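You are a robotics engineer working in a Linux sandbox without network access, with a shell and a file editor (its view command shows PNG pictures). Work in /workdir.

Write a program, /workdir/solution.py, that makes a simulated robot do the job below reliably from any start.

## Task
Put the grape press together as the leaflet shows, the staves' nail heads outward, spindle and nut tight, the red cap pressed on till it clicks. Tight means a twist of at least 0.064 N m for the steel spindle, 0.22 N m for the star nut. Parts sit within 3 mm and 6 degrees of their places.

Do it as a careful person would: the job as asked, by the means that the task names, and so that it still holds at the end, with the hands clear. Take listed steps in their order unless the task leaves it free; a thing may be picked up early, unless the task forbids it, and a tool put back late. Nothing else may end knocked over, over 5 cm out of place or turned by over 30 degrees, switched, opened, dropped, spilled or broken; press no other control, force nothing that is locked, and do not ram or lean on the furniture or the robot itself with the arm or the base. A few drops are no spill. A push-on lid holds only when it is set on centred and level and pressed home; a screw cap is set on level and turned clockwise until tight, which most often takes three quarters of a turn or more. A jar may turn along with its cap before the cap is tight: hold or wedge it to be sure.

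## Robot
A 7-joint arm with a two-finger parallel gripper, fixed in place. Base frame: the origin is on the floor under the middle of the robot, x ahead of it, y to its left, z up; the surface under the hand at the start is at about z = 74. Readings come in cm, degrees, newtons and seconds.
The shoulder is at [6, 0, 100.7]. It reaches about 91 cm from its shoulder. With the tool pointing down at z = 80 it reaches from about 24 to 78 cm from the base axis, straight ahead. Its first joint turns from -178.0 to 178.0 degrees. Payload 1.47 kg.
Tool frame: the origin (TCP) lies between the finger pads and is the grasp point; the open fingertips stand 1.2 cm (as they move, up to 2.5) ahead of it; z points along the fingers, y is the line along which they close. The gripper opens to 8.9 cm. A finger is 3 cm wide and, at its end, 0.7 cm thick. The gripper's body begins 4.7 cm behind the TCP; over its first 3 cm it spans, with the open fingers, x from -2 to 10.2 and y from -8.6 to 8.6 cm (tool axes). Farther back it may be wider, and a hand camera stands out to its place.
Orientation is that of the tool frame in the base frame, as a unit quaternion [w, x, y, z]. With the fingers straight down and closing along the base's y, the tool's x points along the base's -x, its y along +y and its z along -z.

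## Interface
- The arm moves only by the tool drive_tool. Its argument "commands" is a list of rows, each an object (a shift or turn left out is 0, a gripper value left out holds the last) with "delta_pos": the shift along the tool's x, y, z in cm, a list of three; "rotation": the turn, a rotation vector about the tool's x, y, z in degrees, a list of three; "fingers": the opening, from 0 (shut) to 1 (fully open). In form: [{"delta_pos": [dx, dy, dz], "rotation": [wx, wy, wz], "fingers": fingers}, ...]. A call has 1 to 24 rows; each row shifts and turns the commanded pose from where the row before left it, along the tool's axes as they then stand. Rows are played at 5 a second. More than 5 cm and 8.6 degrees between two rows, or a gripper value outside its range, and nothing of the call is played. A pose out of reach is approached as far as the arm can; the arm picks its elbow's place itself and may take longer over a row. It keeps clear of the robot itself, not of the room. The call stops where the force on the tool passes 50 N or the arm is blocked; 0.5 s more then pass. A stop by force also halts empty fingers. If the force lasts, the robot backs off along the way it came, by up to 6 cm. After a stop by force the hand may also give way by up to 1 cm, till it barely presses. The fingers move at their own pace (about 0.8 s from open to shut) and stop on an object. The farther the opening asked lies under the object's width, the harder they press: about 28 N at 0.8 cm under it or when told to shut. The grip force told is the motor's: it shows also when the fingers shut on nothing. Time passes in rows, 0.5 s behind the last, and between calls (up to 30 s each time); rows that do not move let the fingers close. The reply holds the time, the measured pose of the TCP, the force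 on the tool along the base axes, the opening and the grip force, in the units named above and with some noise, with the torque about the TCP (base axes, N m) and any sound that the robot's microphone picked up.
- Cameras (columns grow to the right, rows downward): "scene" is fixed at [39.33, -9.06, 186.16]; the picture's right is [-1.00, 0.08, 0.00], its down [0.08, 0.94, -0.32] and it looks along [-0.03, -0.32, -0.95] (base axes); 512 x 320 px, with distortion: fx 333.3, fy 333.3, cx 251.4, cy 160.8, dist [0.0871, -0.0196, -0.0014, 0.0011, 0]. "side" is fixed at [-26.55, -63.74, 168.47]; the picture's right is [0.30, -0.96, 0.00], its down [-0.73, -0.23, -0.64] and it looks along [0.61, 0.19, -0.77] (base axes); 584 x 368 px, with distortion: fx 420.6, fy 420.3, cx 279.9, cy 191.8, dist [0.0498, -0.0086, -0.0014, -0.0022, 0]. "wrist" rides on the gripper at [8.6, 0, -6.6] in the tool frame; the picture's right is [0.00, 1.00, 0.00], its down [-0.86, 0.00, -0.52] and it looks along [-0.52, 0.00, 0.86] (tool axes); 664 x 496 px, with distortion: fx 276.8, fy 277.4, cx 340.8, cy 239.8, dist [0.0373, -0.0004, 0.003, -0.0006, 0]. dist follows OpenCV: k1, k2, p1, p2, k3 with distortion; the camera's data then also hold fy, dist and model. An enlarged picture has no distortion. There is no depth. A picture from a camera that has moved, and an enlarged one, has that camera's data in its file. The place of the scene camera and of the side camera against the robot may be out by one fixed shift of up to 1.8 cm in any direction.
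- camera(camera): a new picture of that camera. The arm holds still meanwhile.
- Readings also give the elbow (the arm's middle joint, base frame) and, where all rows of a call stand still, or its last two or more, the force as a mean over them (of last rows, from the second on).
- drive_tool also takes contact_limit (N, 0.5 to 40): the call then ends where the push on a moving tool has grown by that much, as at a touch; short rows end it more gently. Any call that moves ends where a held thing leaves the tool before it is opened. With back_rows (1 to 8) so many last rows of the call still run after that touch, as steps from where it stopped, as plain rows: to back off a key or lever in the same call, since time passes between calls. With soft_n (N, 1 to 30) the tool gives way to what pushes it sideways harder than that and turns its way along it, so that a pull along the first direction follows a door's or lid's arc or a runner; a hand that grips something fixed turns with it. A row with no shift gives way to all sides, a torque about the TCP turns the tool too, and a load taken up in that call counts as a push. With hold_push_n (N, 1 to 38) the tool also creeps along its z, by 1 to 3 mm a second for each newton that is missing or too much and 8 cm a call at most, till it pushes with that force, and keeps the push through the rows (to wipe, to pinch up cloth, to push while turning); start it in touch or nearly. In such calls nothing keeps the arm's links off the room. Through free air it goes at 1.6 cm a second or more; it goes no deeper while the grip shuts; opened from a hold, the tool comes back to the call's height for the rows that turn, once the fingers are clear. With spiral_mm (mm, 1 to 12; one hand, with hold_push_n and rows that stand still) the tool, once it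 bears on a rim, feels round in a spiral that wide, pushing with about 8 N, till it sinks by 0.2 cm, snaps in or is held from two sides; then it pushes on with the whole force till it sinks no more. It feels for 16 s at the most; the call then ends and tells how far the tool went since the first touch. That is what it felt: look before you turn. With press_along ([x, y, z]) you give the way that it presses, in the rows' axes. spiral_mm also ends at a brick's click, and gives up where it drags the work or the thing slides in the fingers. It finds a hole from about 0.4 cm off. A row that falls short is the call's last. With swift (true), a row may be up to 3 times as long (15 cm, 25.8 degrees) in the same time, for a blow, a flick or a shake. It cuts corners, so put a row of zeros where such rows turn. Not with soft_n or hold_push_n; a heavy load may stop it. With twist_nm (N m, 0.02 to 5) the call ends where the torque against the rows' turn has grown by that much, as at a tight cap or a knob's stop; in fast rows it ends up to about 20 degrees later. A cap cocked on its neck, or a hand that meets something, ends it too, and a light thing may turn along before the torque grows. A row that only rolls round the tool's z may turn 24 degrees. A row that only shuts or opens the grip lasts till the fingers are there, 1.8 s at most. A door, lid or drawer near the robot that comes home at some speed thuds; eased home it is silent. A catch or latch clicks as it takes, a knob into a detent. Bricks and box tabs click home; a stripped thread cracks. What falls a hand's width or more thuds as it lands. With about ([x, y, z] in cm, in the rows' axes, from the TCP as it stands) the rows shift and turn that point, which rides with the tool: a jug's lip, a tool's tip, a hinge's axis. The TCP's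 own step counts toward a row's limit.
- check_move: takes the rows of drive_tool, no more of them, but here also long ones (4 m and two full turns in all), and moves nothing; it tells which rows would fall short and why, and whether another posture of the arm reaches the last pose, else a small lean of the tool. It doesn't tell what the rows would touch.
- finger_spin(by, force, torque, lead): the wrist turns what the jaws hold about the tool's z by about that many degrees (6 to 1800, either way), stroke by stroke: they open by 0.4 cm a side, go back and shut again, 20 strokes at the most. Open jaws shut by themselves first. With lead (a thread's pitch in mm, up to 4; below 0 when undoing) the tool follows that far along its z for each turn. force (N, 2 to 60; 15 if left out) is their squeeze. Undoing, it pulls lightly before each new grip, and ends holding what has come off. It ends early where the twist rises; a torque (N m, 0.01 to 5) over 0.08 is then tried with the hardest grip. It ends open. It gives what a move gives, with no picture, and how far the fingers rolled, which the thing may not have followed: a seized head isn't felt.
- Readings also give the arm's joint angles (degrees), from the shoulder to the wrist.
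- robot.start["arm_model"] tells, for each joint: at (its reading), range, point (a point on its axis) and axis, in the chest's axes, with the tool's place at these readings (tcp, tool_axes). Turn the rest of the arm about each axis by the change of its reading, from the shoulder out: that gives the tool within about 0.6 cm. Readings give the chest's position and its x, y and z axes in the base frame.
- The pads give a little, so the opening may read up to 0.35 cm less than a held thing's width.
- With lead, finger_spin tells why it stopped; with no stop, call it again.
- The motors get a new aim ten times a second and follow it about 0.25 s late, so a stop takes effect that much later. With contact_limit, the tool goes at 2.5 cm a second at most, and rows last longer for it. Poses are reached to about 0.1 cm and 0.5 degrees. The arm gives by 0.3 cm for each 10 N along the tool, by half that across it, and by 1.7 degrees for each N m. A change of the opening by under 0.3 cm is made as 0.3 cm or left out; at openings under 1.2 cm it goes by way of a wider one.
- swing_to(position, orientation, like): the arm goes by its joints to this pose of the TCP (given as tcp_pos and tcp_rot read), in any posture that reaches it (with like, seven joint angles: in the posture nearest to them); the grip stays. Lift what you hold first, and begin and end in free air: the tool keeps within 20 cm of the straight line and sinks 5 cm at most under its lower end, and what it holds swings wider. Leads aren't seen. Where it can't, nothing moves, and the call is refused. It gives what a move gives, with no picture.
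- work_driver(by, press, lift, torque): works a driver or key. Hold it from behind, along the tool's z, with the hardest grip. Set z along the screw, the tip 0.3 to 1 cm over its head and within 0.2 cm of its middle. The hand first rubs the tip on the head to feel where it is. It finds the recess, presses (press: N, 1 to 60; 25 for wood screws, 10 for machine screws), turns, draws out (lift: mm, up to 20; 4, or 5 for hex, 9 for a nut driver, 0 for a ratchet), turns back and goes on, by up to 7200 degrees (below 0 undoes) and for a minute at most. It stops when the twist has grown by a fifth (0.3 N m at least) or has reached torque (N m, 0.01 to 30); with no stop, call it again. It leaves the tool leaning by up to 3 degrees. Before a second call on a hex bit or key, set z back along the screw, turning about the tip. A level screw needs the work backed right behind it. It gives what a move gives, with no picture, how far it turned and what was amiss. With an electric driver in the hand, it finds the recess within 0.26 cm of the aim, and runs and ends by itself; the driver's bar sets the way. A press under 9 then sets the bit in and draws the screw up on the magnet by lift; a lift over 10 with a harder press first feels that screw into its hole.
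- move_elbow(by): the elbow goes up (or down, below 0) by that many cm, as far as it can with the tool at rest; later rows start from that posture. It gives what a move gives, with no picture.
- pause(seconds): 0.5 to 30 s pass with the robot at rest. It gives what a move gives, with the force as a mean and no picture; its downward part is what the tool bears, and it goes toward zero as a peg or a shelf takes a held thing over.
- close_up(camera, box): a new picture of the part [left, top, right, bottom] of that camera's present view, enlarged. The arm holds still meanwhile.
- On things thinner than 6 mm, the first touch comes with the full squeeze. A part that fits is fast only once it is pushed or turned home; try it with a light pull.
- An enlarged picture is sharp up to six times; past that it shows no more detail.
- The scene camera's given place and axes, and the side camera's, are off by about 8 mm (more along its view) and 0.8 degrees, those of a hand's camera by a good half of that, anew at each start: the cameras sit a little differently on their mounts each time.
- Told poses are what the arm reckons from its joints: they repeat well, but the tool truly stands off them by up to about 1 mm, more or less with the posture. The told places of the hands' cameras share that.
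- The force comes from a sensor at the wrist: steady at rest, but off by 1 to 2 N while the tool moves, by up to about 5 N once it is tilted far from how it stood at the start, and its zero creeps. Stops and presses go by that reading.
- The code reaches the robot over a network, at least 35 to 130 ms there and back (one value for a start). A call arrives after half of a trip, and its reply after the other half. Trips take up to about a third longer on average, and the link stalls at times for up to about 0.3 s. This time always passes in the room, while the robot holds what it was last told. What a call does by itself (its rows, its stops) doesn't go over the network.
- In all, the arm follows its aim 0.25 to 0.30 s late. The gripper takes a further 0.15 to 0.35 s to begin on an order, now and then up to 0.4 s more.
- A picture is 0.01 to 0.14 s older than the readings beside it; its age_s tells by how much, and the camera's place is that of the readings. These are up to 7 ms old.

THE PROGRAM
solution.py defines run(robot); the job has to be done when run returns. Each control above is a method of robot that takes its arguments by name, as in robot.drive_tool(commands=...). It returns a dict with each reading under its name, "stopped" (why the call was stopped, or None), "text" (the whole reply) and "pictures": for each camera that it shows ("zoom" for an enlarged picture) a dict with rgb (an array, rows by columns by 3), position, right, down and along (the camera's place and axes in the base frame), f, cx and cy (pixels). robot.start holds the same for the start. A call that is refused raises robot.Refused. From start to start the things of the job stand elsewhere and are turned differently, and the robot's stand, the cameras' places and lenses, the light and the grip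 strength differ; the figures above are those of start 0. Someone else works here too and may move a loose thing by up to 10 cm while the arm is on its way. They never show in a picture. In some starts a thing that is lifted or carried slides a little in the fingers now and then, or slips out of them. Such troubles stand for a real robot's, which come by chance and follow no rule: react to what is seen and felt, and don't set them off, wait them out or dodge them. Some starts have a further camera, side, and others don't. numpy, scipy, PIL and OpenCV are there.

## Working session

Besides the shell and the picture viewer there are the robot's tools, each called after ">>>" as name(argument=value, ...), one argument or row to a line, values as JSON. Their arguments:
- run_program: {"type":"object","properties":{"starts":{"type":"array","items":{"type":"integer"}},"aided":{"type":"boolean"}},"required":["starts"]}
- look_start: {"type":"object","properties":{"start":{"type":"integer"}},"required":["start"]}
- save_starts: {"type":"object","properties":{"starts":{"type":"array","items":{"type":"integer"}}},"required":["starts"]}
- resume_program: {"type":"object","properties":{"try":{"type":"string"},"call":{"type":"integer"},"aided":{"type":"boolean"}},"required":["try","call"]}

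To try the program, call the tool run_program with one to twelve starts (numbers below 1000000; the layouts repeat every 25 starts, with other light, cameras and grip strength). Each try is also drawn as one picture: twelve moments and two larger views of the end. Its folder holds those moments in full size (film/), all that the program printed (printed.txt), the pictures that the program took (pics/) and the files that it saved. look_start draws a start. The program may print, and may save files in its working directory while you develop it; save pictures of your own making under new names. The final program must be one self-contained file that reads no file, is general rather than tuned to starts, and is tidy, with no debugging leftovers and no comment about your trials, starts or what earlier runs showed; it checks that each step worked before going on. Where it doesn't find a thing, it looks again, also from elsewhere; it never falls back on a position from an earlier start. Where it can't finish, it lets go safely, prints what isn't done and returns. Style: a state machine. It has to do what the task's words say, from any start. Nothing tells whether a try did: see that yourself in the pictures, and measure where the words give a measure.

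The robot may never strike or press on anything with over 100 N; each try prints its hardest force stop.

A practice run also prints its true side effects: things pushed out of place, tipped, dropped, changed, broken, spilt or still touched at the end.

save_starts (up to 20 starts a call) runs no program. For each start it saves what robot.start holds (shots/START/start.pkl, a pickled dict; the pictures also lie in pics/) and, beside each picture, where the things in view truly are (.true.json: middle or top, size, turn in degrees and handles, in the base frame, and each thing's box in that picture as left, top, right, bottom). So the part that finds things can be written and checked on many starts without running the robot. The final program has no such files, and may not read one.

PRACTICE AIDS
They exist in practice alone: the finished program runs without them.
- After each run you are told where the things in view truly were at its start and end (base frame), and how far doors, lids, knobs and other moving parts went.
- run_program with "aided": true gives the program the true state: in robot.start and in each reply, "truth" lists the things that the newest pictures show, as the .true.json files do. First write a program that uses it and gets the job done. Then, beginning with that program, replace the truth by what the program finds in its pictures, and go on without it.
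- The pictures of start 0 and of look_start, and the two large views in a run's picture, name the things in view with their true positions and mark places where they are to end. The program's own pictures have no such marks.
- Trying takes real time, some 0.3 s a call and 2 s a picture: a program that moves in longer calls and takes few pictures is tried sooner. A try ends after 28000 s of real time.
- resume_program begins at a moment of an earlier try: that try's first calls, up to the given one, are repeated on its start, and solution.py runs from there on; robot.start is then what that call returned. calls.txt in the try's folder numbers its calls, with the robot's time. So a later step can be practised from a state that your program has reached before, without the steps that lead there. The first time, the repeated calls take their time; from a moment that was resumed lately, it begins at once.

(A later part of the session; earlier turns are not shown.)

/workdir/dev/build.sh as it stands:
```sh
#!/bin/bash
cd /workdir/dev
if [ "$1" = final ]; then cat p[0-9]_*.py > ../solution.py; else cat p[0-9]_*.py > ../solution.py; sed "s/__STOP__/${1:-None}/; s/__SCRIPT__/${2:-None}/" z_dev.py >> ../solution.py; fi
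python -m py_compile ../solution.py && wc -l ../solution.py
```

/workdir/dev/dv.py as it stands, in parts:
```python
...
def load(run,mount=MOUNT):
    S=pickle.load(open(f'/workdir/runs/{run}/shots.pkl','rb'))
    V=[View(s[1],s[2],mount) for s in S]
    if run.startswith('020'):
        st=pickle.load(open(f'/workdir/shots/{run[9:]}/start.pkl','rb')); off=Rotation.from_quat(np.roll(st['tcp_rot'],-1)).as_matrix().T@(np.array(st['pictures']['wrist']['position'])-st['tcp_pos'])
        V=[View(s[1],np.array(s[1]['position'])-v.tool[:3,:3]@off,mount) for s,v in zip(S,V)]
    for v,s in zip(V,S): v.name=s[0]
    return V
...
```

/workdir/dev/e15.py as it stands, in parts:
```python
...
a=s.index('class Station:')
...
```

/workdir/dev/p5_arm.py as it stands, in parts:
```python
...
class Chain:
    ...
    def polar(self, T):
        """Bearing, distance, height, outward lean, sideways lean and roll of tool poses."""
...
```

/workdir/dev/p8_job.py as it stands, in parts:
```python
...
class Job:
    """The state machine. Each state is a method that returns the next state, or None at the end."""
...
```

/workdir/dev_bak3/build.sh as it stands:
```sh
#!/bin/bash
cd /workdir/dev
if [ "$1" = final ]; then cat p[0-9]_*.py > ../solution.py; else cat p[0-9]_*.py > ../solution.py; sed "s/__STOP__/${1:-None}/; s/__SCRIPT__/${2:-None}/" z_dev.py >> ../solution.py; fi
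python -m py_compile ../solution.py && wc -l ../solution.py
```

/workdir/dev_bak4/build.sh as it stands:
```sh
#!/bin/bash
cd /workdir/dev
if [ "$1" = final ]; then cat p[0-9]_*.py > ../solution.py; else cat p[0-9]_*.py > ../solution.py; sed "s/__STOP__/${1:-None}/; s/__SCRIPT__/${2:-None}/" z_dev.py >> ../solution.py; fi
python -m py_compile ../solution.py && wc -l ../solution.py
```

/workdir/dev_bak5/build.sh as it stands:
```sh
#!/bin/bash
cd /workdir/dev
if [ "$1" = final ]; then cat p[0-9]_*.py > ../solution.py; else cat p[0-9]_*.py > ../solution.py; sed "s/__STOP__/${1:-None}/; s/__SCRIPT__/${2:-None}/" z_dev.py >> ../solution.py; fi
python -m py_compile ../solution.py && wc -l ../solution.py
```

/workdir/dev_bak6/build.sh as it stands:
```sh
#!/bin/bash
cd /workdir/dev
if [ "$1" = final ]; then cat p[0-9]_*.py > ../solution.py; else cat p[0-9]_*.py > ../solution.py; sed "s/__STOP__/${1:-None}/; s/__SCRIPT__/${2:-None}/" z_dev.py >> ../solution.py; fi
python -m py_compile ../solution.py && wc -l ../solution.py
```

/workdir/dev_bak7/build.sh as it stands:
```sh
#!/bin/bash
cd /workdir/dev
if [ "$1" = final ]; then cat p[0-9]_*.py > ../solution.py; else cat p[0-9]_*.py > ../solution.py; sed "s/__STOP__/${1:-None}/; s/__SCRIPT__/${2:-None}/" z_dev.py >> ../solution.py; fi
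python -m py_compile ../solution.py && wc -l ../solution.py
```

>>> run_program(
  starts=[12,13,14,15,16,17,18,19,20,21,22,23],
)

```text
start 12: the program ran to its end; ended at 1175 s after 654 calls; force stops 0; side effects: none; picture: runs/034_start12/film.png
truly, at the start (base frame, cm): press pan middle [70.4, 0.6, 78.3], turned -89.0 degrees; oak stave middle [51.0, 28.2, 79.2], turned -89.0 degrees; oak stave middle [56.0, 28.3, 79.2], turned -89.0 degrees; oak stave middle [61.0, 28.4, 79.2], turned -89.0 degrees; oak stave middle [66.0, 28.4, 79.2], turned -89.0 degrees; oak stave middle [71.0, 28.5, 79.2], turned -89.0 degrees; oak stave middle [51.0, 23.2, 79.2], turned -89.0 degrees; oak stave middle [56.0, 23.3, 79.2], turned -89.0 degrees; oak stave middle [61.0, 23.4, 79.2], turned -89.0 degrees; oak stave middle [66.0, 23.4, 79.2], turned -89.0 degrees; oak stave middle [71.0, 23.5, 79.2], turned -89.0 degrees; drain grid middle [74.7, -30.0, 75.7], turned -94.0 degrees; iron hoop middle [47.7, 5.7, 74.7], turned -88.0 degrees; pressing board middle [61.9, -33.2, 78.0], turned 48.0 degrees; pressing board middle [63.9, -44.0, 78.0], turned -167.0 degrees; thrust plate middle [52.3, -13.9, 74.5], turned -119.0 degrees
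truly, at the end (base frame, cm): press pan middle [67.3, 0.3, 78.3], turned -89.0 degrees; oak stave middle [71.9, 8.7, 85.4], turned 127.0 degrees; oak stave middle [69.0, 10.7, 85.4], turned 163.0 degrees; oak stave middle [65.4, 10.7, 85.4], turned -161.0 degrees; oak stave middle [62.5, 8.6, 85.4], turned -125.0 degrees; oak stave middle [61.4, 5.1, 85.4], turned -89.0 degrees; oak stave middle [73.1, 5.3, 85.4], turned 90.0 degrees; oak stave middle [72.0, 1.9, 85.4], turned 55.0 degrees; oak stave middle [69.1, -0.3, 85.4], turned 19.0 degrees; oak stave middle [65.5, -0.3, 85.4], turned -17.0 degrees; oak stave middle [62.6, 1.7, 85.4], turned -53.0 degrees; drain grid middle [67.3, 5.2, 82.7], turned -62.0 degrees; iron hoop middle [67.2, 5.2, 88.9], turned -89.0 degrees; pressing board middle [70.0, 5.3, 86.6], turned -89.0 degrees; pressing board middle [64.6, 5.1, 86.6], turned 91.0 degrees; thrust plate middle [67.3, 5.2, 91.1], turned -108.0 degrees
The press is put together.

start 13: the program ran to its end; ended at 1105 s after 645 calls; force stops 0; side effects: none; picture: runs/034_start13/film.png
truly, at the start (base frame, cm): press pan middle [59.6, -12.7, 78.3], turned -102.0 degrees; oak stave middle [42.7, 17.6, 79.2], turned -89.0 degrees; oak stave middle [47.7, 17.7, 79.2], turned -89.0 degrees; oak stave middle [52.7, 17.8, 79.2], turned -89.0 degrees; oak stave middle [57.7, 17.8, 79.2], turned -89.0 degrees; oak stave middle [62.7, 17.9, 79.2], turned -89.0 degrees; oak stave middle [42.8, 12.6, 79.2], turned -89.0 degrees; oak stave middle [47.8, 12.7, 79.2], turned -89.0 degrees; oak stave middle [52.8, 12.8, 79.2], turned -89.0 degrees; oak stave middle [57.8, 12.8, 79.2], turned -89.0 degrees; oak stave middle [62.8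, 12.9, 79.2], turned -89.0 degrees; drain grid middle [69.5, -38.1, 75.7], turned 169.0 degrees; iron hoop middle [37.7, -2.1, 74.7], turned -89.0 degrees; pressing board middle [51.0, -36.5, 78.0], turned -88.0 degrees; pressing board middle [67.0, -56.1, 78.0], turned -28.0 degrees; thrust plate middle [39.5, -22.3, 74.5], turned 10.0 degrees
truly, at the end (base frame, cm): press pan middle [59.6, -12.7, 78.3], turned -102.0 degrees; oak stave middle [65.9, -5.6, 85.4], turned 114.0 degrees; oak stave middle [63.5, -2.9, 85.4], turned 151.0 degrees; oak stave middle [60.0, -2.2, 85.4], turned -174.0 degrees; oak stave middle [56.7, -3.6, 85.4], turned -138.0 degrees; oak stave middle [55.0, -6.8, 85.4], turned -102.0 degrees; oak stave middle [66.3, -9.1, 85.4], turned 78.0 degrees; oak stave middle [64.5, -12.3, 85.4], turned 42.0 degrees; oak stave middle [61.2, -13.7, 85.4], turned 6.0 degrees; oak stave middle [57.7, -12.9, 85.4], turned -31.0 degrees; oak stave middle [55.3, -10.3, 85.4], turned -66.0 degrees; drain grid middle [60.6, -8.0, 82.7], turned -173.0 degrees; iron hoop middle [60.7, -7.9, 88.9], turned 78.0 degrees; pressing board middle [63.3, -8.6, 86.6], turned -102.0 degrees; pressing board middle [58.1, -7.4, 86.6], turned 78.0 degrees; thrust plate middle [60.6, -7.9, 91.1], turned 63.0 degrees
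Trouble in 'grasp': it slipped out of the fingers
Trouble in 'grasp': it slipped out of the fingers
The press is put together.

start 14: the program ran to its end; ended at 1598 s after 782 calls; force stops 0; side effects: none; picture: runs/034_start14/film.png
truly, at the start (base frame, cm): press pan middle [54.0, 44.0, 78.3], turned -44.0 degrees; oak stave middle [16.3, 50.0, 79.2], turned -42.0 degrees; oak stave middle [19.7, 53.7, 79.2], turned -42.0 degrees; oak stave middle [23.0, 57.4, 79.2], turned -42.0 degrees; oak stave middle [26.4, 61.2, 79.2], turned -42.0 degrees; oak stave middle [29.7, 64.9, 79.2], turned -42.0 degrees; oak stave middle [20.0, 46.7, 79.2], turned -42.0 degrees; oak stave middle [23.4, 50.4, 79.2], turned -42.0 degrees; oak stave middle [26.7, 54.1, 79.2], turned -42.0 degrees; oak stave middle [30.1, 57.8, 79.2], turned -42.0 degrees; oak stave middle [33.4, 61.5, 79.2], turned -42.0 degrees; drain grid middle [74.3, 30.6, 75.7], turned -60.0 degrees; iron hoop middle [34.1, 35.1, 74.7], turned -46.0 degrees; pressing board middle [68.1, 21.9, 78.0], turned -49.0 degrees; pressing board middle [84.1, 11.9, 78.0], turned 76.0 degrees; thrust plate middle [49.1, 18.6, 74.5], turned 118.0 degrees
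truly, at the end (base frame, cm): press pan middle [51.5, 41.9, 78.3], turned -44.0 degrees; oak stave middle [45.2, 50.3, 85.4], turned -152.0 degrees; oak stave middle [42.7, 47.7, 85.4], turned -115.0 degrees; oak stave middle [42.3, 44.2, 85.4], turned -79.0 degrees; oak stave middle [44.0, 41.1, 85.4], turned -43.0 degrees; oak stave middle [52.0, 49.5, 85.4], turned 136.0 degrees; oak stave middle [53.7, 46.3, 85.4], turned 100.0 degrees; oak stave middle [53.2, 42.8, 85.4], turned 65.0 degrees; oak stave middle [50.7, 40.2, 85.4], turned 28.0 degrees; oak stave middle [47.2, 39.5, 85.4], turned -8.0 degrees; drain grid middle [48.0, 45.3, 82.7], turned -11.0 degrees; iron hoop middle [47.9, 45.3, 88.9], turned -43.0 degrees; pressing board middle [49.9, 47.3, 86.6], turned -43.0 degrees; pressing board middle [46.0, 43.4, 86.6], turned 137.0 degrees; thrust plate middle [48.0, 45.3, 91.1], turned 134.0 degrees; must cup middle [59.7, 34.1, 77.4], turned 159.0 degrees
Trouble in 'grasp': the fingers missed the drain grid
Trouble in 'drag': there is no way to get at the spout
Trouble in 'drag': there is no way to get at the spout
Trouble in 'find': the spout is not to be seen
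Trouble in 'drag': there is no way to get at the spout
Trouble in 'find': the spout is not to be seen
Trouble in 'drag': there is no way to get at the spout
Trouble in 'find': the spout is not to be seen
Trouble in 'drag': there is no way to get at the spout
Trouble in 'drag': there is no way to get at the spout
Not done: spout

start 15: the program ran to its end; ended at 1960 s after 978 calls; force stops 0; side effects: none; picture: runs/034_start15/film.png
truly, at the start (base frame, cm): press pan middle [31.0, 49.7, 78.3], turned -43.0 degrees; oak stave middle [-2.4, 57.3, 79.2], turned -51.0 degrees; oak stave middle [1.4, 60.5, 79.2], turned -51.0 degrees; oak stave middle [5.3, 63.6, 79.2], turned -51.0 degrees; oak stave middle [9.2, 66.8, 79.2], turned -51.0 degrees; oak stave middle [13.0, 70.0, 79.2], turned -51.0 degrees; oak stave middle [0.7, 53.4, 79.2], turned -51.0 degrees; oak stave middle [4.6, 56.6, 79.2], turned -51.0 degrees; oak stave middle [8.5, 59.8, 79.2], turned -51.0 degrees; oak stave middle [12.3, 62.9, 79.2], turned -51.0 degrees; oak stave middle [16.2, 66.1, 79.2], turned -51.0 degrees; drain grid middle [53.0, 39.5, 75.7], turned -30.0 degrees; iron hoop middle [13.8, 38.3, 74.7], turned -42.0 degrees; pressing board middle [47.7, 4.6, 78.0], turned -162.0 degrees; pressing board middle [60.1, 29.5, 78.0], turned 60.0 degrees; thrust plate middle [29.1, 28.9, 74.5], turned -50.0 degrees
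truly, at the end (base frame, cm): press pan middle [31.0, 49.7, 78.3], turned -43.0 degrees; oak stave middle [24.7, 58.2, 85.4], turned -151.0 degrees; oak stave middle [22.2, 55.6, 85.4], turned -115.0 degrees; oak stave middle [21.8, 52.0, 85.4], turned -79.0 degrees; oak stave middle [30.3, 48.0, 85.4], turned 28.0 degrees; oak stave middle [26.7, 47.4, 85.4], turned -7.0 degrees; oak stave middle [28.2, 58.8, 85.4], turned 173.0 degrees; oak stave middle [31.4, 57.3, 85.4], turned 137.0 degrees; oak stave middle [33.1, 54.2, 85.4], turned 100.0 degrees; oak stave middle [32.7, 50.6, 85.4], turned 65.0 degrees; oak stave middle [23.5, 48.9, 85.4], turned -43.0 degrees; drain grid middle [27.5, 53.1, 82.7], turned -6.0 degrees; iron hoop middle [27.5, 53.2, 88.9], turned -43.0 degrees; pressing board middle [29.4, 55.0, 86.6], turned -43.0 degrees; pressing board middle [25.7, 51.3, 86.6], turned 137.0 degrees; thrust plate middle [27.4, 53.1, 91.1], turned -54.0 degrees
Trouble in 'start_thread': it slipped out of the fingers
Trouble in 'screw_spindle': the spindle does not come tight
Trouble in 'carry': the stand is not where it was
Trouble in 'carry': it slipped out of the fingers
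Trouble in 'drag': there is no way to get at the spout
Trouble in 'find': the spout is not to be seen
Trouble in 'drag': there is no way to get at the spout
Trouble in 'find': the spout is not to be seen
Trouble in 'drag': there is no way to get at the spout
Trouble in 'examine': a place is out of the camera's reach
Trouble in 'find': the spout is not to be seen
Trouble in 'drag': there is no way to get at the spout
Trouble in 'examine': a place is out of the camera's reach
Not done: spout

start 16: the program ran to its end; ended at 1041 s after 578 calls; force stops 0; side effects: none; picture: runs/034_start16/film.png
truly, at the start (base frame, cm): press pan middle [66.0, -0.5, 78.3], turned -89.0 degrees; oak stave middle [44.7, 27.8, 79.2], turned -86.0 degrees; oak stave middle [49.7, 28.1, 79.2], turned -86.0 degrees; oak stave middle [54.7, 28.4, 79.2], turned -86.0 degrees; oak stave middle [59.6, 28.7, 79.2], turned -86.0 degrees; oak stave middle [64.6, 29.0, 79.2], turned -86.0 degrees; oak stave middle [45.0, 22.8, 79.2], turned -86.0 degrees; oak stave middle [50.0, 23.1, 79.2], turned -86.0 degrees; oak stave middle [55.0, 23.4, 79.2], turned -86.0 degrees; oak stave middle [59.9, 23.8, 79.2], turned -86.0 degrees; oak stave middle [64.9, 24.1, 79.2], turned -86.0 degrees; drain grid middle [67.3, -23.0, 75.7], turned -174.0 degrees; iron hoop middle [43.3, 6.2, 74.7], turned -86.0 degrees; pressing board middle [54.9, -30.0, 78.0], turned -73.0 degrees; pressing board middle [65.8, -39.5, 78.0], turned 8.0 degrees; thrust plate middle [48.6, -9.4, 74.5], turned -108.0 degrees
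truly, at the end (base frame, cm): press pan middle [66.0, -0.5, 78.3], turned -89.0 degrees; oak stave middle [70.6, 7.9, 85.4], turned 127.0 degrees; oak stave middle [67.6, 9.9, 85.4], turned 162.0 degrees; oak stave middle [64.0, 9.9, 85.4], turned -161.0 degrees; oak stave middle [61.2, 7.8, 85.4], turned -125.0 degrees; oak stave middle [60.2, 4.3, 85.4], turned -89.0 degrees; oak stave middle [71.8, 4.5, 85.4], turned 91.0 degrees; oak stave middle [70.7, 1.1, 85.4], turned 55.0 degrees; oak stave middle [67.8, -1.1, 85.4], turned 19.0 degrees; oak stave middle [64.2, -1.1, 85.4], turned -17.0 degrees; oak stave middle [61.3, 0.9, 85.4], turned -53.0 degrees; drain grid middle [66.0, 4.4, 82.7], turned -141.0 degrees; iron hoop middle [65.9, 4.4, 88.9], turned -90.0 degrees; pressing board middle [68.7, 4.5, 86.6], turned -89.0 degrees; pressing board middle [63.3, 4.4, 86.6], turned 91.0 degrees; thrust plate middle [66.0, 4.4, 91.1], turned -97.0 degrees
The press is put together.

start 17: the program ran to its end; ended at 1029 s after 568 calls; force stops 0; side effects: none; picture: runs/034_start17/film.png
truly, at the start (base frame, cm): press pan middle [64.3, -8.7, 78.3], turned -83.0 degrees; oak stave middle [58.0, 23.2, 79.2], turned -93.0 degrees; oak stave middle [63.0, 22.9, 79.2], turned -93.0 degrees; oak stave middle [68.0, 22.6, 79.2], turned -93.0 degrees; oak stave middle [73.0, 22.4, 79.2], turned -93.0 degrees; oak stave middle [78.0, 22.1, 79.2], turned -93.0 degrees; oak stave middle [57.7, 18.2, 79.2], turned -93.0 degrees; oak stave middle [62.7, 17.9, 79.2], turned -93.0 degrees; oak stave middle [67.7, 17.7, 79.2], turned -93.0 degrees; oak stave middle [72.7, 17.4, 79.2], turned -93.0 degrees; oak stave middle [77.7, 17.1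, 79.2], turned -93.0 degrees; drain grid middle [70.7, -35.2, 75.7], turned 44.0 degrees; iron hoop middle [41.8, 2.3, 74.7], turned -88.0 degrees; pressing board middle [54.0, -31.8, 78.0], turned 173.0 degrees; pressing board middle [64.5, -52.5, 78.0], turned 66.0 degrees; thrust plate middle [45.7, -21.0, 74.5], turned -44.0 degrees
truly, at the end (base frame, cm): press pan middle [64.3, -8.7, 78.3], turned -83.0 degrees; oak stave middle [68.8, -6.7, 85.4], turned 61.0 degrees; oak stave middle [66.1, -9.1, 85.4], turned 25.0 degrees; oak stave middle [62.6, -9.6, 85.4], turned -12.0 degrees; oak stave middle [59.5, -7.8, 85.4], turned -48.0 degrees; oak stave middle [58.0, -4.6, 85.4], turned -83.0 degrees; oak stave middle [69.5, -3.2, 85.4], turned 97.0 degrees; oak stave middle [68.0, 0.0, 85.4], turned 133.0 degrees; oak stave middle [64.9, 1.8, 85.4], turned 169.0 degrees; oak stave middle [61.3, 1.4, 85.4], turned -155.0 degrees; oak stave middle [58.7, -1.1, 85.4], turned -119.0 degrees; drain grid middle [63.8, -3.9, 82.7], turned 62.0 degrees; iron hoop middle [63.8, -3.9, 88.9], turned 96.0 degrees; pressing board middle [66.5, -3.6, 86.6], turned -83.0 degrees; pressing board middle [61.1, -4.1, 86.6], turned 97.0 degrees; thrust plate middle [63.8, -3.9, 91.1], turned -7.0 degrees
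The press is put together.

start 18: the program ran to its end; ended at 1115 s after 625 calls; force stops 0; side effects: none; picture: runs/034_start18/film.png
truly, at the start (base frame, cm): press pan middle [65.5, -16.0, 78.3], turned -89.0 degrees; oak stave middle [45.3, 12.1, 79.2], turned -88.0 degrees; oak stave middle [50.3, 12.2, 79.2], turned -88.0 degrees; oak stave middle [55.3, 12.4, 79.2], turned -88.0 degrees; oak stave middle [60.3, 12.6, 79.2], turned -88.0 degrees; oak stave middle [65.3, 12.7, 79.2], turned -88.0 degrees; oak stave middle [45.5, 7.1, 79.2], turned -88.0 degrees; oak stave middle [50.5, 7.2, 79.2], turned -88.0 degrees; oak stave middle [55.5, 7.4, 79.2], turned -88.0 degrees; oak stave middle [60.5, 7.6, 79.2], turned -88.0 degrees; oak stave middle [65.5, 7.7, 79.2], turned -88.0 degrees; drain grid middle [63.4, -45.8, 75.7], turned 2.0 degrees; iron hoop middle [42.8, -9.7, 74.7], turned -85.0 degrees; pressing board middle [50.6, -39.8, 78.0], turned -76.0 degrees; pressing board middle [68.4, -60.9, 78.0], turned 128.0 degrees; thrust plate middle [47.3, -26.5, 74.5], turned -32.0 degrees
truly, at the end (base frame, cm): press pan middle [65.5, -16.0, 78.3], turned -89.0 degrees; oak stave middle [70.2, -14.4, 85.4], turned 54.0 degrees; oak stave middle [67.3, -16.6, 85.4], turned 18.0 degrees; oak stave middle [63.7, -16.6, 85.4], turned -17.0 degrees; oak stave middle [60.8, -14.5, 85.4], turned -53.0 degrees; oak stave middle [59.7, -11.2, 85.4], turned -89.0 degrees; oak stave middle [71.2, -11.0, 85.4], turned 90.0 degrees; oak stave middle [70.1, -7.6, 85.4], turned 128.0 degrees; oak stave middle [67.2, -5.6, 85.4], turned 163.0 degrees; oak stave middle [63.6, -5.6, 85.4], turned -162.0 degrees; oak stave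 middle [60.8, -7.8, 85.4], turned -126.0 degrees; drain grid middle [65.4, -11.0, 82.7], turned 12.0 degrees; iron hoop middle [65.5, -11.3, 88.9], turned -91.0 degrees; pressing board middle [68.2, -11.0, 86.6], turned -90.0 degrees; pressing board middle [62.9, -11.0, 86.6], turned 91.0 degrees; thrust plate middle [65.5, -11.1, 91.1], turned 1.0 degrees
The press is put together.

start 19: the program ran to its end; ended at 1103 s after 643 calls; force stops 0; side effects: none; picture: runs/034_start19/film.png
truly, at the start (base frame, cm): press pan middle [69.9, 0.4, 78.3], turned -104.0 degrees; oak stave middle [48.9, 28.6, 79.2], turned -94.0 degrees; oak stave middle [53.9, 28.2, 79.2], turned -94.0 degrees; oak stave middle [58.9, 27.9, 79.2], turned -94.0 degrees; oak stave middle [63.9, 27.6, 79.2], turned -94.0 degrees; oak stave middle [68.9, 27.2, 79.2], turned -94.0 degrees; oak stave middle [48.6, 23.6, 79.2], turned -94.0 degrees; oak stave middle [53.6, 23.2, 79.2], turned -94.0 degrees; oak stave middle [58.6, 22.9, 79.2], turned -94.0 degrees; oak stave middle [63.6, 22.6, 79.2], turned -94.0 degrees; oak stave middle [68.6, 22.2, 79.2], turned -94.0 degrees; drain grid middle [76.9, -25.4, 75.7], turned 22.0 degrees; iron hoop middle [48.0, 6.5, 74.7], turned -93.0 degrees; pressing board middle [61.8, -27.6, 78.0], turned -121.0 degrees; pressing board middle [65.1, -37.8, 78.0], turned -4.0 degrees; thrust plate middle [44.1, -12.4, 74.5], turned 100.0 degrees
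truly, at the end (base frame, cm): press pan middle [66.4, 0.3, 78.3], turned -105.0 degrees; oak stave middle [73.3, 3.5, 85.4], turned 75.0 degrees; oak stave middle [71.3, 0.5, 85.4], turned 39.0 degrees; oak stave middle [67.9, -0.7, 85.4], turned 3.0 degrees; oak stave middle [64.5, 0.2, 85.4], turned -33.0 degrees; oak stave middle [62.2, 3.0, 85.4], turned -68.0 degrees; oak stave middle [73.1, 7.1, 85.4], turned 111.0 degrees; oak stave middle [70.8, 9.9, 85.4], turned 147.0 degrees; oak stave middle [67.3, 10.9, 85.4], turned -177.0 degrees; oak stave middle [64.0, 9.6, 85.4], turned -141.0 degrees; oak stave middle [62.0, 6.6, 85.4], turned -105.0 degrees; drain grid middle [67.7, 5.1, 82.7], turned 37.0 degrees; iron hoop middle [67.6, 5.0, 88.9], turned -105.0 degrees; pressing board middle [70.3, 4.3, 86.6], turned -105.0 degrees; pressing board middle [65.1, 5.8, 86.6], turned 75.0 degrees; thrust plate middle [67.7, 5.1, 91.1], turned 92.0 degrees
Trouble in 'grasp': the fingers missed the cap
The press is put together.

start 20: the program ran to its end; ended at 25 s after 25 calls; force stops 0; side effects: none; picture: runs/034_start20/film.png
truly, at the start (base frame, cm): press pan middle [49.8, 42.0, 78.3], turned -50.0 degrees; oak stave middle [14.4, 50.6, 79.2], turned -41.0 degrees; oak stave middle [17.7, 54.4, 79.2], turned -41.0 degrees; oak stave middle [21.0, 58.2, 79.2], turned -41.0 degrees; oak stave middle [24.2, 61.9, 79.2], turned -41.0 degrees; oak stave middle [27.5, 65.7, 79.2], turned -41.0 degrees; oak stave middle [18.2, 47.3, 79.2], turned -41.0 degrees; oak stave middle [21.5, 51.1, 79.2], turned -41.0 degrees; oak stave middle [24.7, 54.9, 79.2], turned -41.0 degrees; oak stave middle [28.0, 58.7, 79.2], turned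 -41.0 degrees; oak stave middle [31.3, 62.5, 79.2], turned -41.0 degrees; drain grid middle [71.0, 27.5, 75.7], turned -58.0 degrees; iron hoop middle [27.6, 32.1, 74.7], turned 160.0 degrees; pressing board middle [56.6, 16.7, 78.0], turned -56.0 degrees; pressing board middle [82.1, 17.5, 78.0], turned -22.0 degrees; thrust plate middle [43.2, 18.0, 74.5], turned 155.0 degrees
truly, at the end (base frame, cm): press pan middle [49.8, 42.0, 78.3], turned -50.0 degrees; oak stave middle [14.4, 50.6, 79.2], turned -41.0 degrees; oak stave middle [17.7, 54.4, 79.2], turned -41.0 degrees; oak stave middle [21.0, 58.2, 79.2], turned -41.0 degrees; oak stave middle [24.2, 61.9, 79.2], turned -41.0 degrees; oak stave middle [27.5, 65.7, 79.2], turned -41.0 degrees; oak stave middle [18.2, 47.3, 79.2], turned -41.0 degrees; oak stave middle [21.5, 51.1, 79.2], turned -41.0 degrees; oak stave middle [24.7, 54.9, 79.2], turned -41.0 degrees; oak stave middle [28.0, 58.7, 79.2], turned -41.0 degrees; oak stave middle [31.3, 62.5, 79.2], turned -41.0 degrees; drain grid middle [71.0, 27.5, 75.7], turned -58.0 degrees; iron hoop middle [27.6, 32.1, 74.7], turned 160.0 degrees; pressing board middle [56.6, 16.7, 78.0], turned -56.0 degrees; pressing board middle [82.1, 17.5, 78.0], turned -22.0 degrees; thrust plate middle [43.2, 18.0, 74.5], turned 155.0 degrees
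Trouble in 'survey': the arm fell short of its aim
Trouble in 'survey': the arm fell short of its aim
Trouble in 'survey': the arm fell short of its aim
Trouble in 'survey': the arm fell short of its aim
Trouble in 'survey': the arm fell short of its aim
Trouble in 'recover': the arm fell short of its aim
Trouble in 'survey': the arm fell short of its aim
Trouble in 'survey': the arm fell short of its aim
Trouble in 'recover': the arm fell short of its aim
Trouble in 'recover': the arm fell short of its aim
Trouble in 'recover': the arm fell short of its aim
Trouble in 'park': the arm fell short of its aim
Not done: all of it

start 21: the program ran to its end; ended at 1162 s after 639 calls; force stops 0; side effects: none; picture: runs/034_start21/film.png
truly, at the start (base frame, cm): press pan middle [37.4, 54.2, 78.3], turned -44.0 degrees; oak stave middle [3.8, 63.9, 79.2], turned -44.0 degrees; oak stave middle [7.3, 67.4, 79.2], turned -44.0 degrees; oak stave middle [10.8, 71.0, 79.2], turned -44.0 degrees; oak stave middle [14.3, 74.6, 79.2], turned -44.0 degrees; oak stave middle [17.8, 78.1, 79.2], turned -44.0 degrees; oak stave middle [7.4, 60.4, 79.2], turned -44.0 degrees; oak stave middle [10.9, 63.9, 79.2], turned -44.0 degrees; oak stave middle [14.4, 67.5, 79.2], turned -44.0 degrees; oak stave middle [17.9, 71.1, 79.2], turned -44.0 degrees; oak stave middle [21.4, 74.6, 79.2], turned -44.0 degrees; drain grid middle [56.0, 42.1, 75.7], turned 45.0 degrees; iron hoop middle [16.0, 47.5, 74.7], turned -38.0 degrees; pressing board middle [52.4, 12.9, 78.0], turned -117.0 degrees; pressing board middle [67.7, 29.2, 78.0], turned 85.0 degrees; thrust plate middle [29.5, 35.3, 74.5], turned -66.0 degrees
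truly, at the end (base frame, cm): press pan middle [36.2, 52.3, 78.3], turned -45.0 degrees; oak stave middle [36.9, 59.9, 85.4], turned 135.0 degrees; oak stave middle [38.5, 56.7, 85.4], turned 99.0 degrees; oak stave middle [37.9, 53.1, 85.4], turned 63.0 degrees; oak stave middle [35.4, 50.6, 85.4], turned 27.0 degrees; oak stave middle [31.9, 50.1, 85.4], turned -9.0 degrees; oak stave middle [33.7, 61.5, 85.4], turned 171.0 degrees; oak stave middle [30.1, 60.9, 85.4], turned -153.0 degrees; oak stave middle [27.5, 58.4, 85.4], turned -116.0 degrees; oak stave middle [27.0, 54.8, 85.4], turned -80.0 degrees; oak stave middle [28.7, 51.6, 85.4], turned -44.0 degrees; drain grid middle [32.7, 55.8, 82.7], turned 60.0 degrees; iron hoop middle [32.8, 55.8, 88.9], turned -44.0 degrees; pressing board middle [34.7, 57.8, 86.6], turned -45.0 degrees; pressing board middle [30.7, 53.9, 86.6], turned 136.0 degrees; thrust plate middle [32.8, 55.8, 91.1], turned -70.0 degrees
The press is put together.

start 22: the program ran to its end; ended at 2684 s after 1174 calls; force stops 0; side effects: none; picture: runs/034_start22/film.png
truly, at the start (base frame, cm): press pan middle [70.0, 1.5, 78.3], turned 89.0 degrees; oak stave middle [50.3, 27.5, 79.2], turned -89.0 degrees; oak stave middle [55.3, 27.5, 79.2], turned -89.0 degrees; oak stave middle [60.3, 27.6, 79.2], turned -89.0 degrees; oak stave middle [65.3, 27.7, 79.2], turned -89.0 degrees; oak stave middle [70.3, 27.8, 79.2], turned -89.0 degrees; oak stave middle [50.4, 22.5, 79.2], turned -89.0 degrees; oak stave middle [55.4, 22.5, 79.2], turned -89.0 degrees; oak stave middle [60.4, 22.6, 79.2], turned -89.0 degrees; oak stave middle [65.4, 22.7, 79.2], turned -89.0 degrees; oak stave middle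 [70.4, 22.8, 79.2], turned -89.0 degrees; drain grid middle [72.4, -27.2, 75.7], turned -113.0 degrees; iron hoop middle [47.6, 6.8, 74.7], turned -81.0 degrees; pressing board middle [59.2, -29.1, 78.0], turned 94.0 degrees; pressing board middle [70.6, -46.8, 78.0], turned -24.0 degrees; thrust plate middle [43.9, -16.2, 74.5], turned -8.0 degrees
truly, at the end (base frame, cm): press pan middle [67.7, 2.1, 78.3], turned 88.0 degrees; oak stave middle [50.3, 27.5, 79.2], turned -89.0 degrees; oak stave middle [55.3, 27.5, 79.2], turned -89.0 degrees; oak stave middle [60.3, 27.6, 79.2], turned -89.0 degrees; oak stave middle [65.3, 27.7, 79.2], turned -89.0 degrees; oak stave middle [70.3, 27.8, 79.2], turned -89.0 degrees; oak stave middle [50.4, 22.5, 79.2], turned -89.0 degrees; oak stave middle [55.4, 22.5, 79.2], turned -89.0 degrees; oak stave middle [60.4, 22.6, 79.2], turned -89.0 degrees; oak stave middle [65.4, 22.7, 79.2], turned -89.0 degrees; oak stave middle [70.4, 22.8, 79.2], turned -89.0 degrees; drain grid middle [72.4, -27.2, 75.7], turned -113.0 degrees; iron hoop middle [47.6, 6.8, 74.7], turned -81.0 degrees; pressing board middle [59.2, -29.1, 78.0], turned 94.0 degrees; pressing board middle [70.6, -46.8, 78.0], turned -24.0 degrees; thrust plate middle [43.9, -16.2, 74.5], turned -8.0 degrees
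Not done: drain grid, stave, stave, stave, stave, stave, stave, stave, stave, stave, stave, hoop, pressing board, pressing board, thrust plate, star nut, cap, cup, spout

start 23: the program ran to its end; ended at 1095 s after 629 calls; force stops 0; side effects: none; picture: runs/034_start23/film.png
truly, at the start (base frame, cm): press pan middle [43.7, 46.2, 78.3], turned -53.0 degrees; oak stave middle [9.5, 53.2, 79.2], turned -46.0 degrees; oak stave middle [13.1, 56.7, 79.2], turned -46.0 degrees; oak stave middle [16.7, 60.1, 79.2], turned -46.0 degrees; oak stave middle [20.3, 63.6, 79.2], turned -46.0 degrees; oak stave middle [23.9, 67.1, 79.2], turned -46.0 degrees; oak stave middle [13.0, 49.6, 79.2], turned -46.0 degrees; oak stave middle [16.6, 53.1, 79.2], turned -46.0 degrees; oak stave middle [20.2, 56.5, 79.2], turned -46.0 degrees; oak stave middle [23.8, 60.0, 79.2], turned -46.0 degrees; oak stave middle [27.4, 63.4, 79.2], turned -46.0 degrees; drain grid middle [61.1, 30.6, 75.7], turned -55.0 degrees; iron hoop middle [24.2, 35.7, 74.7], turned -41.0 degrees; pressing board middle [51.8, 20.0, 78.0], turned -79.0 degrees; pressing board middle [73.9, 23.3, 78.0], turned 27.0 degrees; thrust plate middle [38.9, 27.4, 74.5], turned 132.0 degrees
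truly, at the end (base frame, cm): press pan middle [43.7, 46.2, 78.3], turned -53.0 degrees; oak stave middle [42.4, 55.7, 85.4], turned 163.0 degrees; oak stave middle [38.8, 55.6, 85.4], turned -161.0 degrees; oak stave middle [35.9, 53.4, 85.4], turned -124.0 degrees; oak stave middle [34.9, 49.9, 85.4], turned -89.0 degrees; oak stave middle [36.1, 46.6, 85.4], turned -53.0 degrees; oak stave middle [45.3, 53.6, 85.4], turned 127.0 degrees; oak stave middle [46.5, 50.2, 85.4], turned 91.0 degrees; oak stave middle [45.5, 46.8, 85.4], turned 56.0 degrees; oak stave middle [42.6, 44.6, 85.4], turned 20.0 degrees; oak stave middle [39.1, 44.6, 85.4], turned -16.0 degrees; drain grid middle [40.6, 50.1, 82.7], turned -28.0 degrees; iron hoop middle [40.6, 50.1, 88.9], turned -53.0 degrees; pressing board middle [42.8, 51.8, 86.6], turned -53.0 degrees; pressing board middle [38.6, 48.6, 86.6], turned 127.0 degrees; thrust plate middle [40.7, 50.2, 91.1], turned 146.0 degrees
Trouble in 'carry': it slipped out of the fingers
The press is put together.
```

```bash
cd /workdir; ls runs/034_start14 runs/034_start20; ls runs/034_start14/pics | wc -l; ls runs/034_start14/pics | head -8; cat runs/034_start20/calls.txt | head -30; python - <<'E'
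import cv2,numpy as np
ims=[cv2.imread(f'/workdir/runs/034_start{s}/film.png')[600:] for s in (14,15,20,22)]
ims=[cv2.resize(i,None,fx=.8,fy=.8,interpolation=cv2.INTER_AREA) for i in ims]
cv2.imwrite('/workdir/tmp/m.png',np.vstack(ims))
E
```

```text
runs/034_start14:
calls.txt
film
film.png
pics
printed.txt
solution.py

runs/034_start20:
calls.txt
film
film.png
pics
printed.txt
solution.py
268
000_scene.json
000_scene.png
000_side.json
000_side.png
000_wrist.json
000_wrist.png
005_wrist.json
005_wrist.png
1 0.8 s drive_tool
2 4.6 s drive_tool
3 5.6 s drive_tool
4 6.5 s drive_tool
5 7.3 s drive_tool
6 8.3 s drive_tool
7 9.1 s drive_tool
8 10.0 s drive_tool
9 11.0 s drive_tool
10 11.8 s drive_tool
11 12.7 s drive_tool
12 13.7 s drive_tool
13 14.5 s drive_tool
14 15.3 s drive_tool
15 16.2 s drive_tool
16 17.2 s drive_tool
17 18.0 s drive_tool
18 18.9 s drive_tool
19 19.9 s drive_tool
20 20.7 s drive_tool
21 21.5 s drive_tool
22 22.4 s drive_tool
23 23.1 s drive_tool
24 24.0 s drive_tool
25 24.9 s drive_tool
```

View /workdir/tmp/m.png

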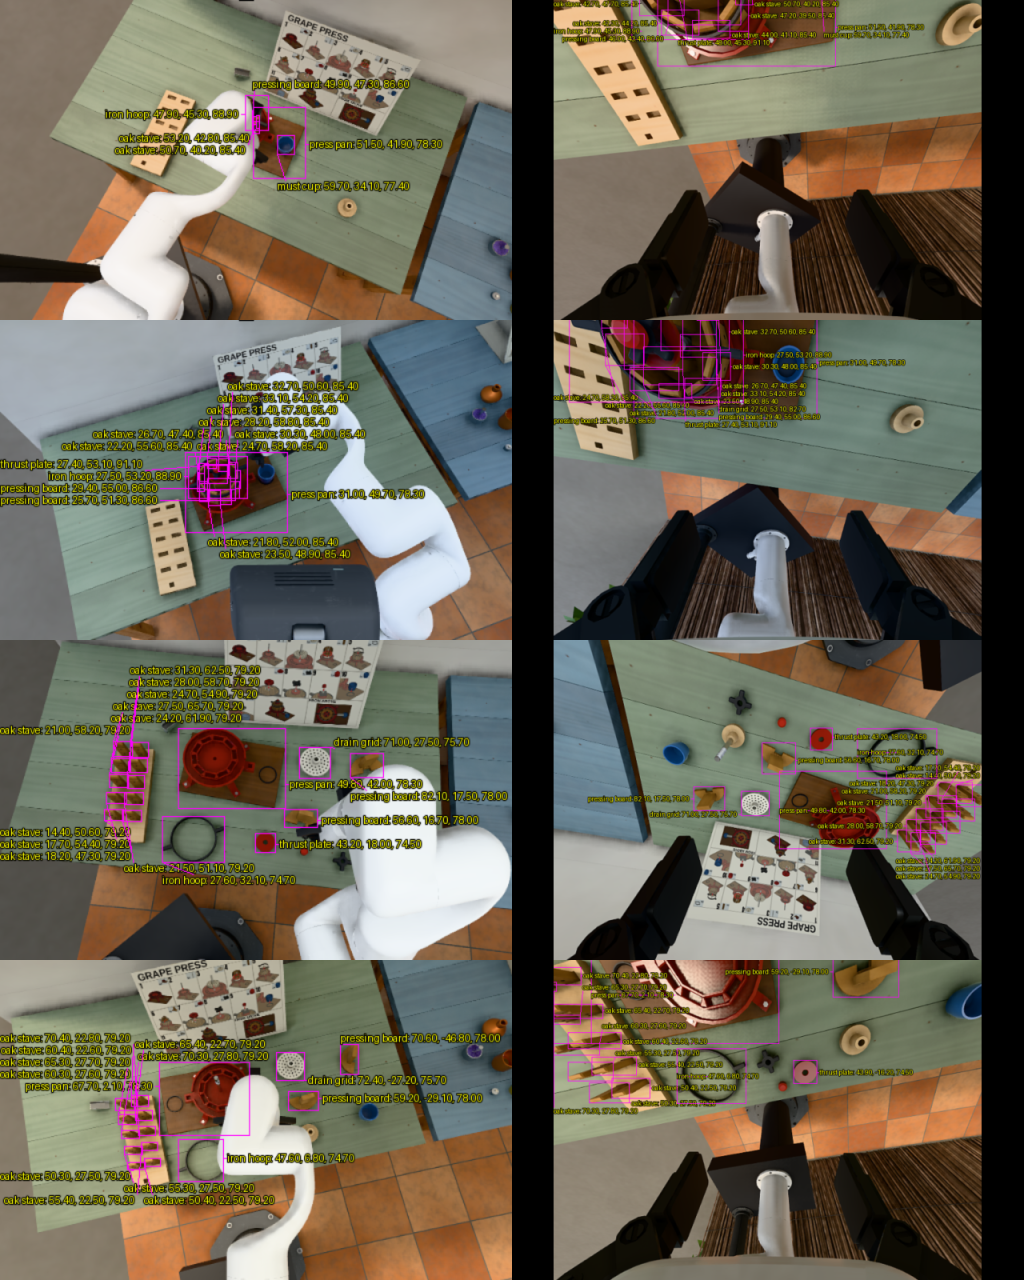

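```bash
cd /workdir/dev; ./build.sh "'choose'"
```

```text
2456 ../solution.py
```

>>> save_starts(
  starts=[12,13,14,15,16,17,18,19,20,21,22,23,45],
)

```text
shots/12: start.pkl, pics/000_scene.true.json, pics/000_wrist.true.json, pics/000_side.true.json
shots/13: start.pkl, pics/000_scene.true.json, pics/000_wrist.true.json, pics/000_side.true.json
shots/14: start.pkl, pics/000_scene.true.json, pics/000_wrist.true.json, pics/000_side.true.json
shots/15: start.pkl, pics/000_scene.true.json, pics/000_wrist.true.json, pics/000_side.true.json
shots/16: start.pkl, pics/000_scene.true.json, pics/000_wrist.true.json, pics/000_side.true.json
shots/17: start.pkl, pics/000_scene.true.json, pics/000_wrist.true.json, pics/000_side.true.json
shots/18: start.pkl, pics/000_scene.true.json, pics/000_wrist.true.json, pics/000_side.true.json
shots/19: start.pkl, pics/000_scene.true.json, pics/000_wrist.true.json, pics/000_side.true.json
shots/20: start.pkl, pics/000_scene.true.json, pics/000_wrist.true.json, pics/000_side.true.json
shots/21: start.pkl, pics/000_scene.true.json, pics/000_wrist.true.json, pics/000_side.true.json
shots/22: start.pkl, pics/000_scene.true.json, pics/000_wrist.true.json, pics/000_side.true.json
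shots/23: start.pkl, pics/000_scene.true.json, pics/000_wrist.true.json, pics/000_side.true.json
shots/45: start.pkl, pics/000_scene.true.json, pics/000_wrist.true.json, pics/000_side.true.json
```

```bash
cd /workdir/dev; python - <<'E'
from dv import *
for s in sorted(map(int,os.listdir('/workdir/shots'))):
    st=pickle.load(open(f'/workdir/shots/{s}/start.pkl','rb'))
    class R: start=st; Refused=ValueError
    j=Job(R); a=j.arm
    print(s,np.array(st['joint angles']).round().astype(int),a.chain.polar(a.tool).round().astype(int),round(j.bearing),a.chain.shoulder.round(1))
print(a.chain.range)
E
```

```text
0 [-41 -16  25 124   7  71 161] [-13  40 102   0   0 167] -57 [  6.    0.  100.7]
1 [  75    5    0   89    0   85 -104] [  75   50  110    0    0 -105] 39 [  6.    0.  100.7]
2 [  62  -32  -28  126  -15   83 -141] [  24   34  107    0    0 -156] -11 [  6.    0.  100.7]
3 [  51  -19  -38  123  -12   72 -161] [   8   40  102    0    0 -172] 32 [  6.    0.  100.7]
4 [  51  -13  -18  122   -4   71 -145] [  32   41  102    0    0 -148] 9 [  6.   -0.  100.7]
5 [  42    2    2  100    0   78 -136] [  44   49  106    0    0 -136] 46 [  6.    0.  100.7]
6 [-37 -18  11 126   4  72 153] [-24  39 102   0   0 156] -11 [  6.    0.  100.7]
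7 [-43  -9   2 121   0  68 138] [-42  43 100   0   0 138] -14 [  6.    0.  100.7]
8 [  90  -36  -59  116  -30   85 -141] [  13   41  105    0    0 -167] -7 [  6.   -0.  100.7]
9 [  69  -37  -35  123  -20   88 -140] [  19   33  108    0    0 -161] 51 [  6.    0.  100.7]
10 [  45    2    1  100    0   78 -134] [  46   49  105    0    0 -134] 49 [  6.    0.  100.7]
11 [  57    0    0  111    0   69 -123] [  57   48  100    0    0 -123] 24 [  6.    0.  100.7]
12 [-74   2  31  97  -1  81 138] [-43  49 108   0   0 137] -3 [  6.   -0.  100.7]
13 [  79  -43  -50  125  -32   87 -140] [   9   36  104    0    0 -171] -20 [  6.   -0.  100.7]
14 [  65  -16  -32  122   -8   72 -143] [  30   41  102    0    0 -150] 38 [  6.    0.  100.7]
15 [  64   -8    0  105    0   83 -116] [  64   44  109    0    0 -116] 55 [  6.    0.  100.7]
16 [  24    1    9  110    0   69 -147] [  33   48  100    0    0 -147] -12 [  6.   -0.  100.7]
17 [  75  -20  -45  124  -15   71 -143] [  24   41  101    0    0 -156] -5 [  6.    0.  100.7]
18 [  86  -32  -56  110  -26   90 -145] [  11   40  109    0    0 -169] -31 [  6.   -0.  100.7]
19 [-58   2  14 100   0  78 136] [-44  49 105   0   0 136] 1 [  6.   -0.  100.7]
20 [  80  -41  -57  112  -33   93 -151] [ -2  40 108   0   0 178] 34 [  6.   -0.  100.7]
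21 [ 96  -2   1 101   0  82 -83] [ 97  47 108   0   0 -83] 61 [  6.    0.  100.7]
22 [  41  -12    3  107    0   84 -137] [  44   42  110    0    0 -136] -13 [  6.   -0.  100.7]
23 [  50  -30    0  136    0   74 -130] [  50   32  102    0    0 -130] 46 [  6.    0.  100.7]
45 [  66    4    0   95    0   80 -113] [  67   50  107    0    0 -113] 34 [  6.    0.  100.7]
[[-175.  175.]
 [-116.  118.]
 [-175.  175.]
 [  -3.  181.]
 [-175.  175.]
 [ -95.  178.]
 [-175.  175.]]
```

>>> run_program(
  starts=[14,15,22],
)

```text
start 14: the program ran to its end; ended at 62 s after 36 calls; force stops 0; side effects: none; picture: runs/036_start14/film.png
truly, at the start (base frame, cm): press pan middle [54.0, 44.0, 78.3], turned -44.0 degrees; oak stave middle [16.3, 50.0, 79.2], turned -42.0 degrees; oak stave middle [19.7, 53.7, 79.2], turned -42.0 degrees; oak stave middle [23.0, 57.4, 79.2], turned -42.0 degrees; oak stave middle [26.4, 61.2, 79.2], turned -42.0 degrees; oak stave middle [29.7, 64.9, 79.2], turned -42.0 degrees; oak stave middle [20.0, 46.7, 79.2], turned -42.0 degrees; oak stave middle [23.4, 50.4, 79.2], turned -42.0 degrees; oak stave middle [26.7, 54.1, 79.2], turned -42.0 degrees; oak stave middle [30.1, 57.8, 79.2], turned -42.0 degrees; oak stave middle [33.4, 61.5, 79.2], turned -42.0 degrees; drain grid middle [74.3, 30.6, 75.7], turned -60.0 degrees; iron hoop middle [34.1, 35.1, 74.7], turned -46.0 degrees; pressing board middle [68.1, 21.9, 78.0], turned -49.0 degrees; pressing board middle [84.1, 11.9, 78.0], turned 76.0 degrees; thrust plate middle [49.1, 18.6, 74.5], turned 118.0 degrees
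truly, at the end (base frame, cm): press pan middle [54.0, 44.0, 78.3], turned -44.0 degrees; oak stave middle [16.3, 50.0, 79.2], turned -42.0 degrees; oak stave middle [19.7, 53.7, 79.2], turned -42.0 degrees; oak stave middle [23.0, 57.4, 79.2], turned -42.0 degrees; oak stave middle [26.4, 61.2, 79.2], turned -42.0 degrees; oak stave middle [29.7, 64.9, 79.2], turned -42.0 degrees; oak stave middle [20.0, 46.7, 79.2], turned -42.0 degrees; oak stave middle [23.4, 50.4, 79.2], turned -42.0 degrees; oak stave middle [26.7, 54.1, 79.2], turned -42.0 degrees; oak stave middle [30.1, 57.8, 79.2], turned -42.0 degrees; oak stave middle [33.4, 61.5, 79.2], turned -42.0 degrees; drain grid middle [74.3, 30.6, 75.7], turned -60.0 degrees; iron hoop middle [34.1, 35.1, 74.7], turned -46.0 degrees; pressing board middle [68.1, 21.9, 78.0], turned -49.0 degrees; pressing board middle [84.1, 11.9, 78.0], turned 76.0 degrees; thrust plate middle [49.1, 18.6, 74.5], turned 118.0 degrees
excess -0.02
done 0 t 62.0 real 108

start 15: the program ran to its end; ended at 64 s after 36 calls; force stops 0; side effects: none; picture: runs/036_start15/film.png
truly, at the start (base frame, cm): press pan middle [31.0, 49.7, 78.3], turned -43.0 degrees; oak stave middle [-2.4, 57.3, 79.2], turned -51.0 degrees; oak stave middle [1.4, 60.5, 79.2], turned -51.0 degrees; oak stave middle [5.3, 63.6, 79.2], turned -51.0 degrees; oak stave middle [9.2, 66.8, 79.2], turned -51.0 degrees; oak stave middle [13.0, 70.0, 79.2], turned -51.0 degrees; oak stave middle [0.7, 53.4, 79.2], turned -51.0 degrees; oak stave middle [4.6, 56.6, 79.2], turned -51.0 degrees; oak stave middle [8.5, 59.8, 79.2], turned -51.0 degrees; oak stave middle [12.3, 62.9, 79.2], turned -51.0 degrees; oak stave middle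 [16.2, 66.1, 79.2], turned -51.0 degrees; drain grid middle [53.0, 39.5, 75.7], turned -30.0 degrees; iron hoop middle [13.8, 38.3, 74.7], turned -42.0 degrees; pressing board middle [47.7, 4.6, 78.0], turned -162.0 degrees; pressing board middle [60.1, 29.5, 78.0], turned 60.0 degrees; thrust plate middle [29.1, 28.9, 74.5], turned -50.0 degrees
truly, at the end (base frame, cm): press pan middle [31.0, 49.7, 78.3], turned -43.0 degrees; oak stave middle [-2.4, 57.3, 79.2], turned -51.0 degrees; oak stave middle [1.4, 60.5, 79.2], turned -51.0 degrees; oak stave middle [5.3, 63.6, 79.2], turned -51.0 degrees; oak stave middle [9.2, 66.8, 79.2], turned -51.0 degrees; oak stave middle [13.0, 70.0, 79.2], turned -51.0 degrees; oak stave middle [0.7, 53.4, 79.2], turned -51.0 degrees; oak stave middle [4.6, 56.6, 79.2], turned -51.0 degrees; oak stave middle [8.5, 59.8, 79.2], turned -51.0 degrees; oak stave middle [12.3, 62.9, 79.2], turned -51.0 degrees; oak stave middle [16.2, 66.1, 79.2], turned -51.0 degrees; drain grid middle [53.0, 39.5, 75.7], turned -30.0 degrees; iron hoop middle [13.8, 38.3, 74.7], turned -42.0 degrees; pressing board middle [47.7, 4.6, 78.0], turned -162.0 degrees; pressing board middle [60.1, 29.5, 78.0], turned 60.0 degrees; thrust plate middle [29.1, 28.9, 74.5], turned -50.0 degrees
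excess 0.02
done 0 t 63.5 real 113

start 22: the program ran to its end; ended at 68 s after 37 calls; force stops 0; side effects: none; picture: runs/036_start22/film.png
truly, at the start (base frame, cm): press pan middle [70.0, 1.5, 78.3], turned 89.0 degrees; oak stave middle [50.3, 27.5, 79.2], turned -89.0 degrees; oak stave middle [55.3, 27.5, 79.2], turned -89.0 degrees; oak stave middle [60.3, 27.6, 79.2], turned -89.0 degrees; oak stave middle [65.3, 27.7, 79.2], turned -89.0 degrees; oak stave middle [70.3, 27.8, 79.2], turned -89.0 degrees; oak stave middle [50.4, 22.5, 79.2], turned -89.0 degrees; oak stave middle [55.4, 22.5, 79.2], turned -89.0 degrees; oak stave middle [60.4, 22.6, 79.2], turned -89.0 degrees; oak stave middle [65.4, 22.7, 79.2], turned -89.0 degrees; oak stave middle [70.4, 22.8, 79.2], turned -89.0 degrees; drain grid middle [72.4, -27.2, 75.7], turned -113.0 degrees; iron hoop middle [47.6, 6.8, 74.7], turned -81.0 degrees; pressing board middle [59.2, -29.1, 78.0], turned 94.0 degrees; pressing board middle [70.6, -46.8, 78.0], turned -24.0 degrees; thrust plate middle [43.9, -16.2, 74.5], turned -8.0 degrees
truly, at the end (base frame, cm): press pan middle [70.0, 1.5, 78.3], turned 89.0 degrees; oak stave middle [50.3, 27.5, 79.2], turned -89.0 degrees; oak stave middle [55.3, 27.5, 79.2], turned -89.0 degrees; oak stave middle [60.3, 27.6, 79.2], turned -89.0 degrees; oak stave middle [65.3, 27.7, 79.2], turned -89.0 degrees; oak stave middle [70.3, 27.8, 79.2], turned -89.0 degrees; oak stave middle [50.4, 22.5, 79.2], turned -89.0 degrees; oak stave middle [55.4, 22.5, 79.2], turned -89.0 degrees; oak stave middle [60.4, 22.6, 79.2], turned -89.0 degrees; oak stave middle [65.4, 22.7, 79.2], turned -89.0 degrees; oak stave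 middle [70.4, 22.8, 79.2], turned -89.0 degrees; drain grid middle [72.4, -27.2, 75.7], turned -113.0 degrees; iron hoop middle [47.6, 6.8, 74.7], turned -81.0 degrees; pressing board middle [59.2, -29.1, 78.0], turned 94.0 degrees; pressing board middle [70.6, -46.8, 78.0], turned -24.0 degrees; thrust plate middle [43.9, -16.2, 74.5], turned -8.0 degrees
excess 0.01
done 0 t 67.5 real 112
```

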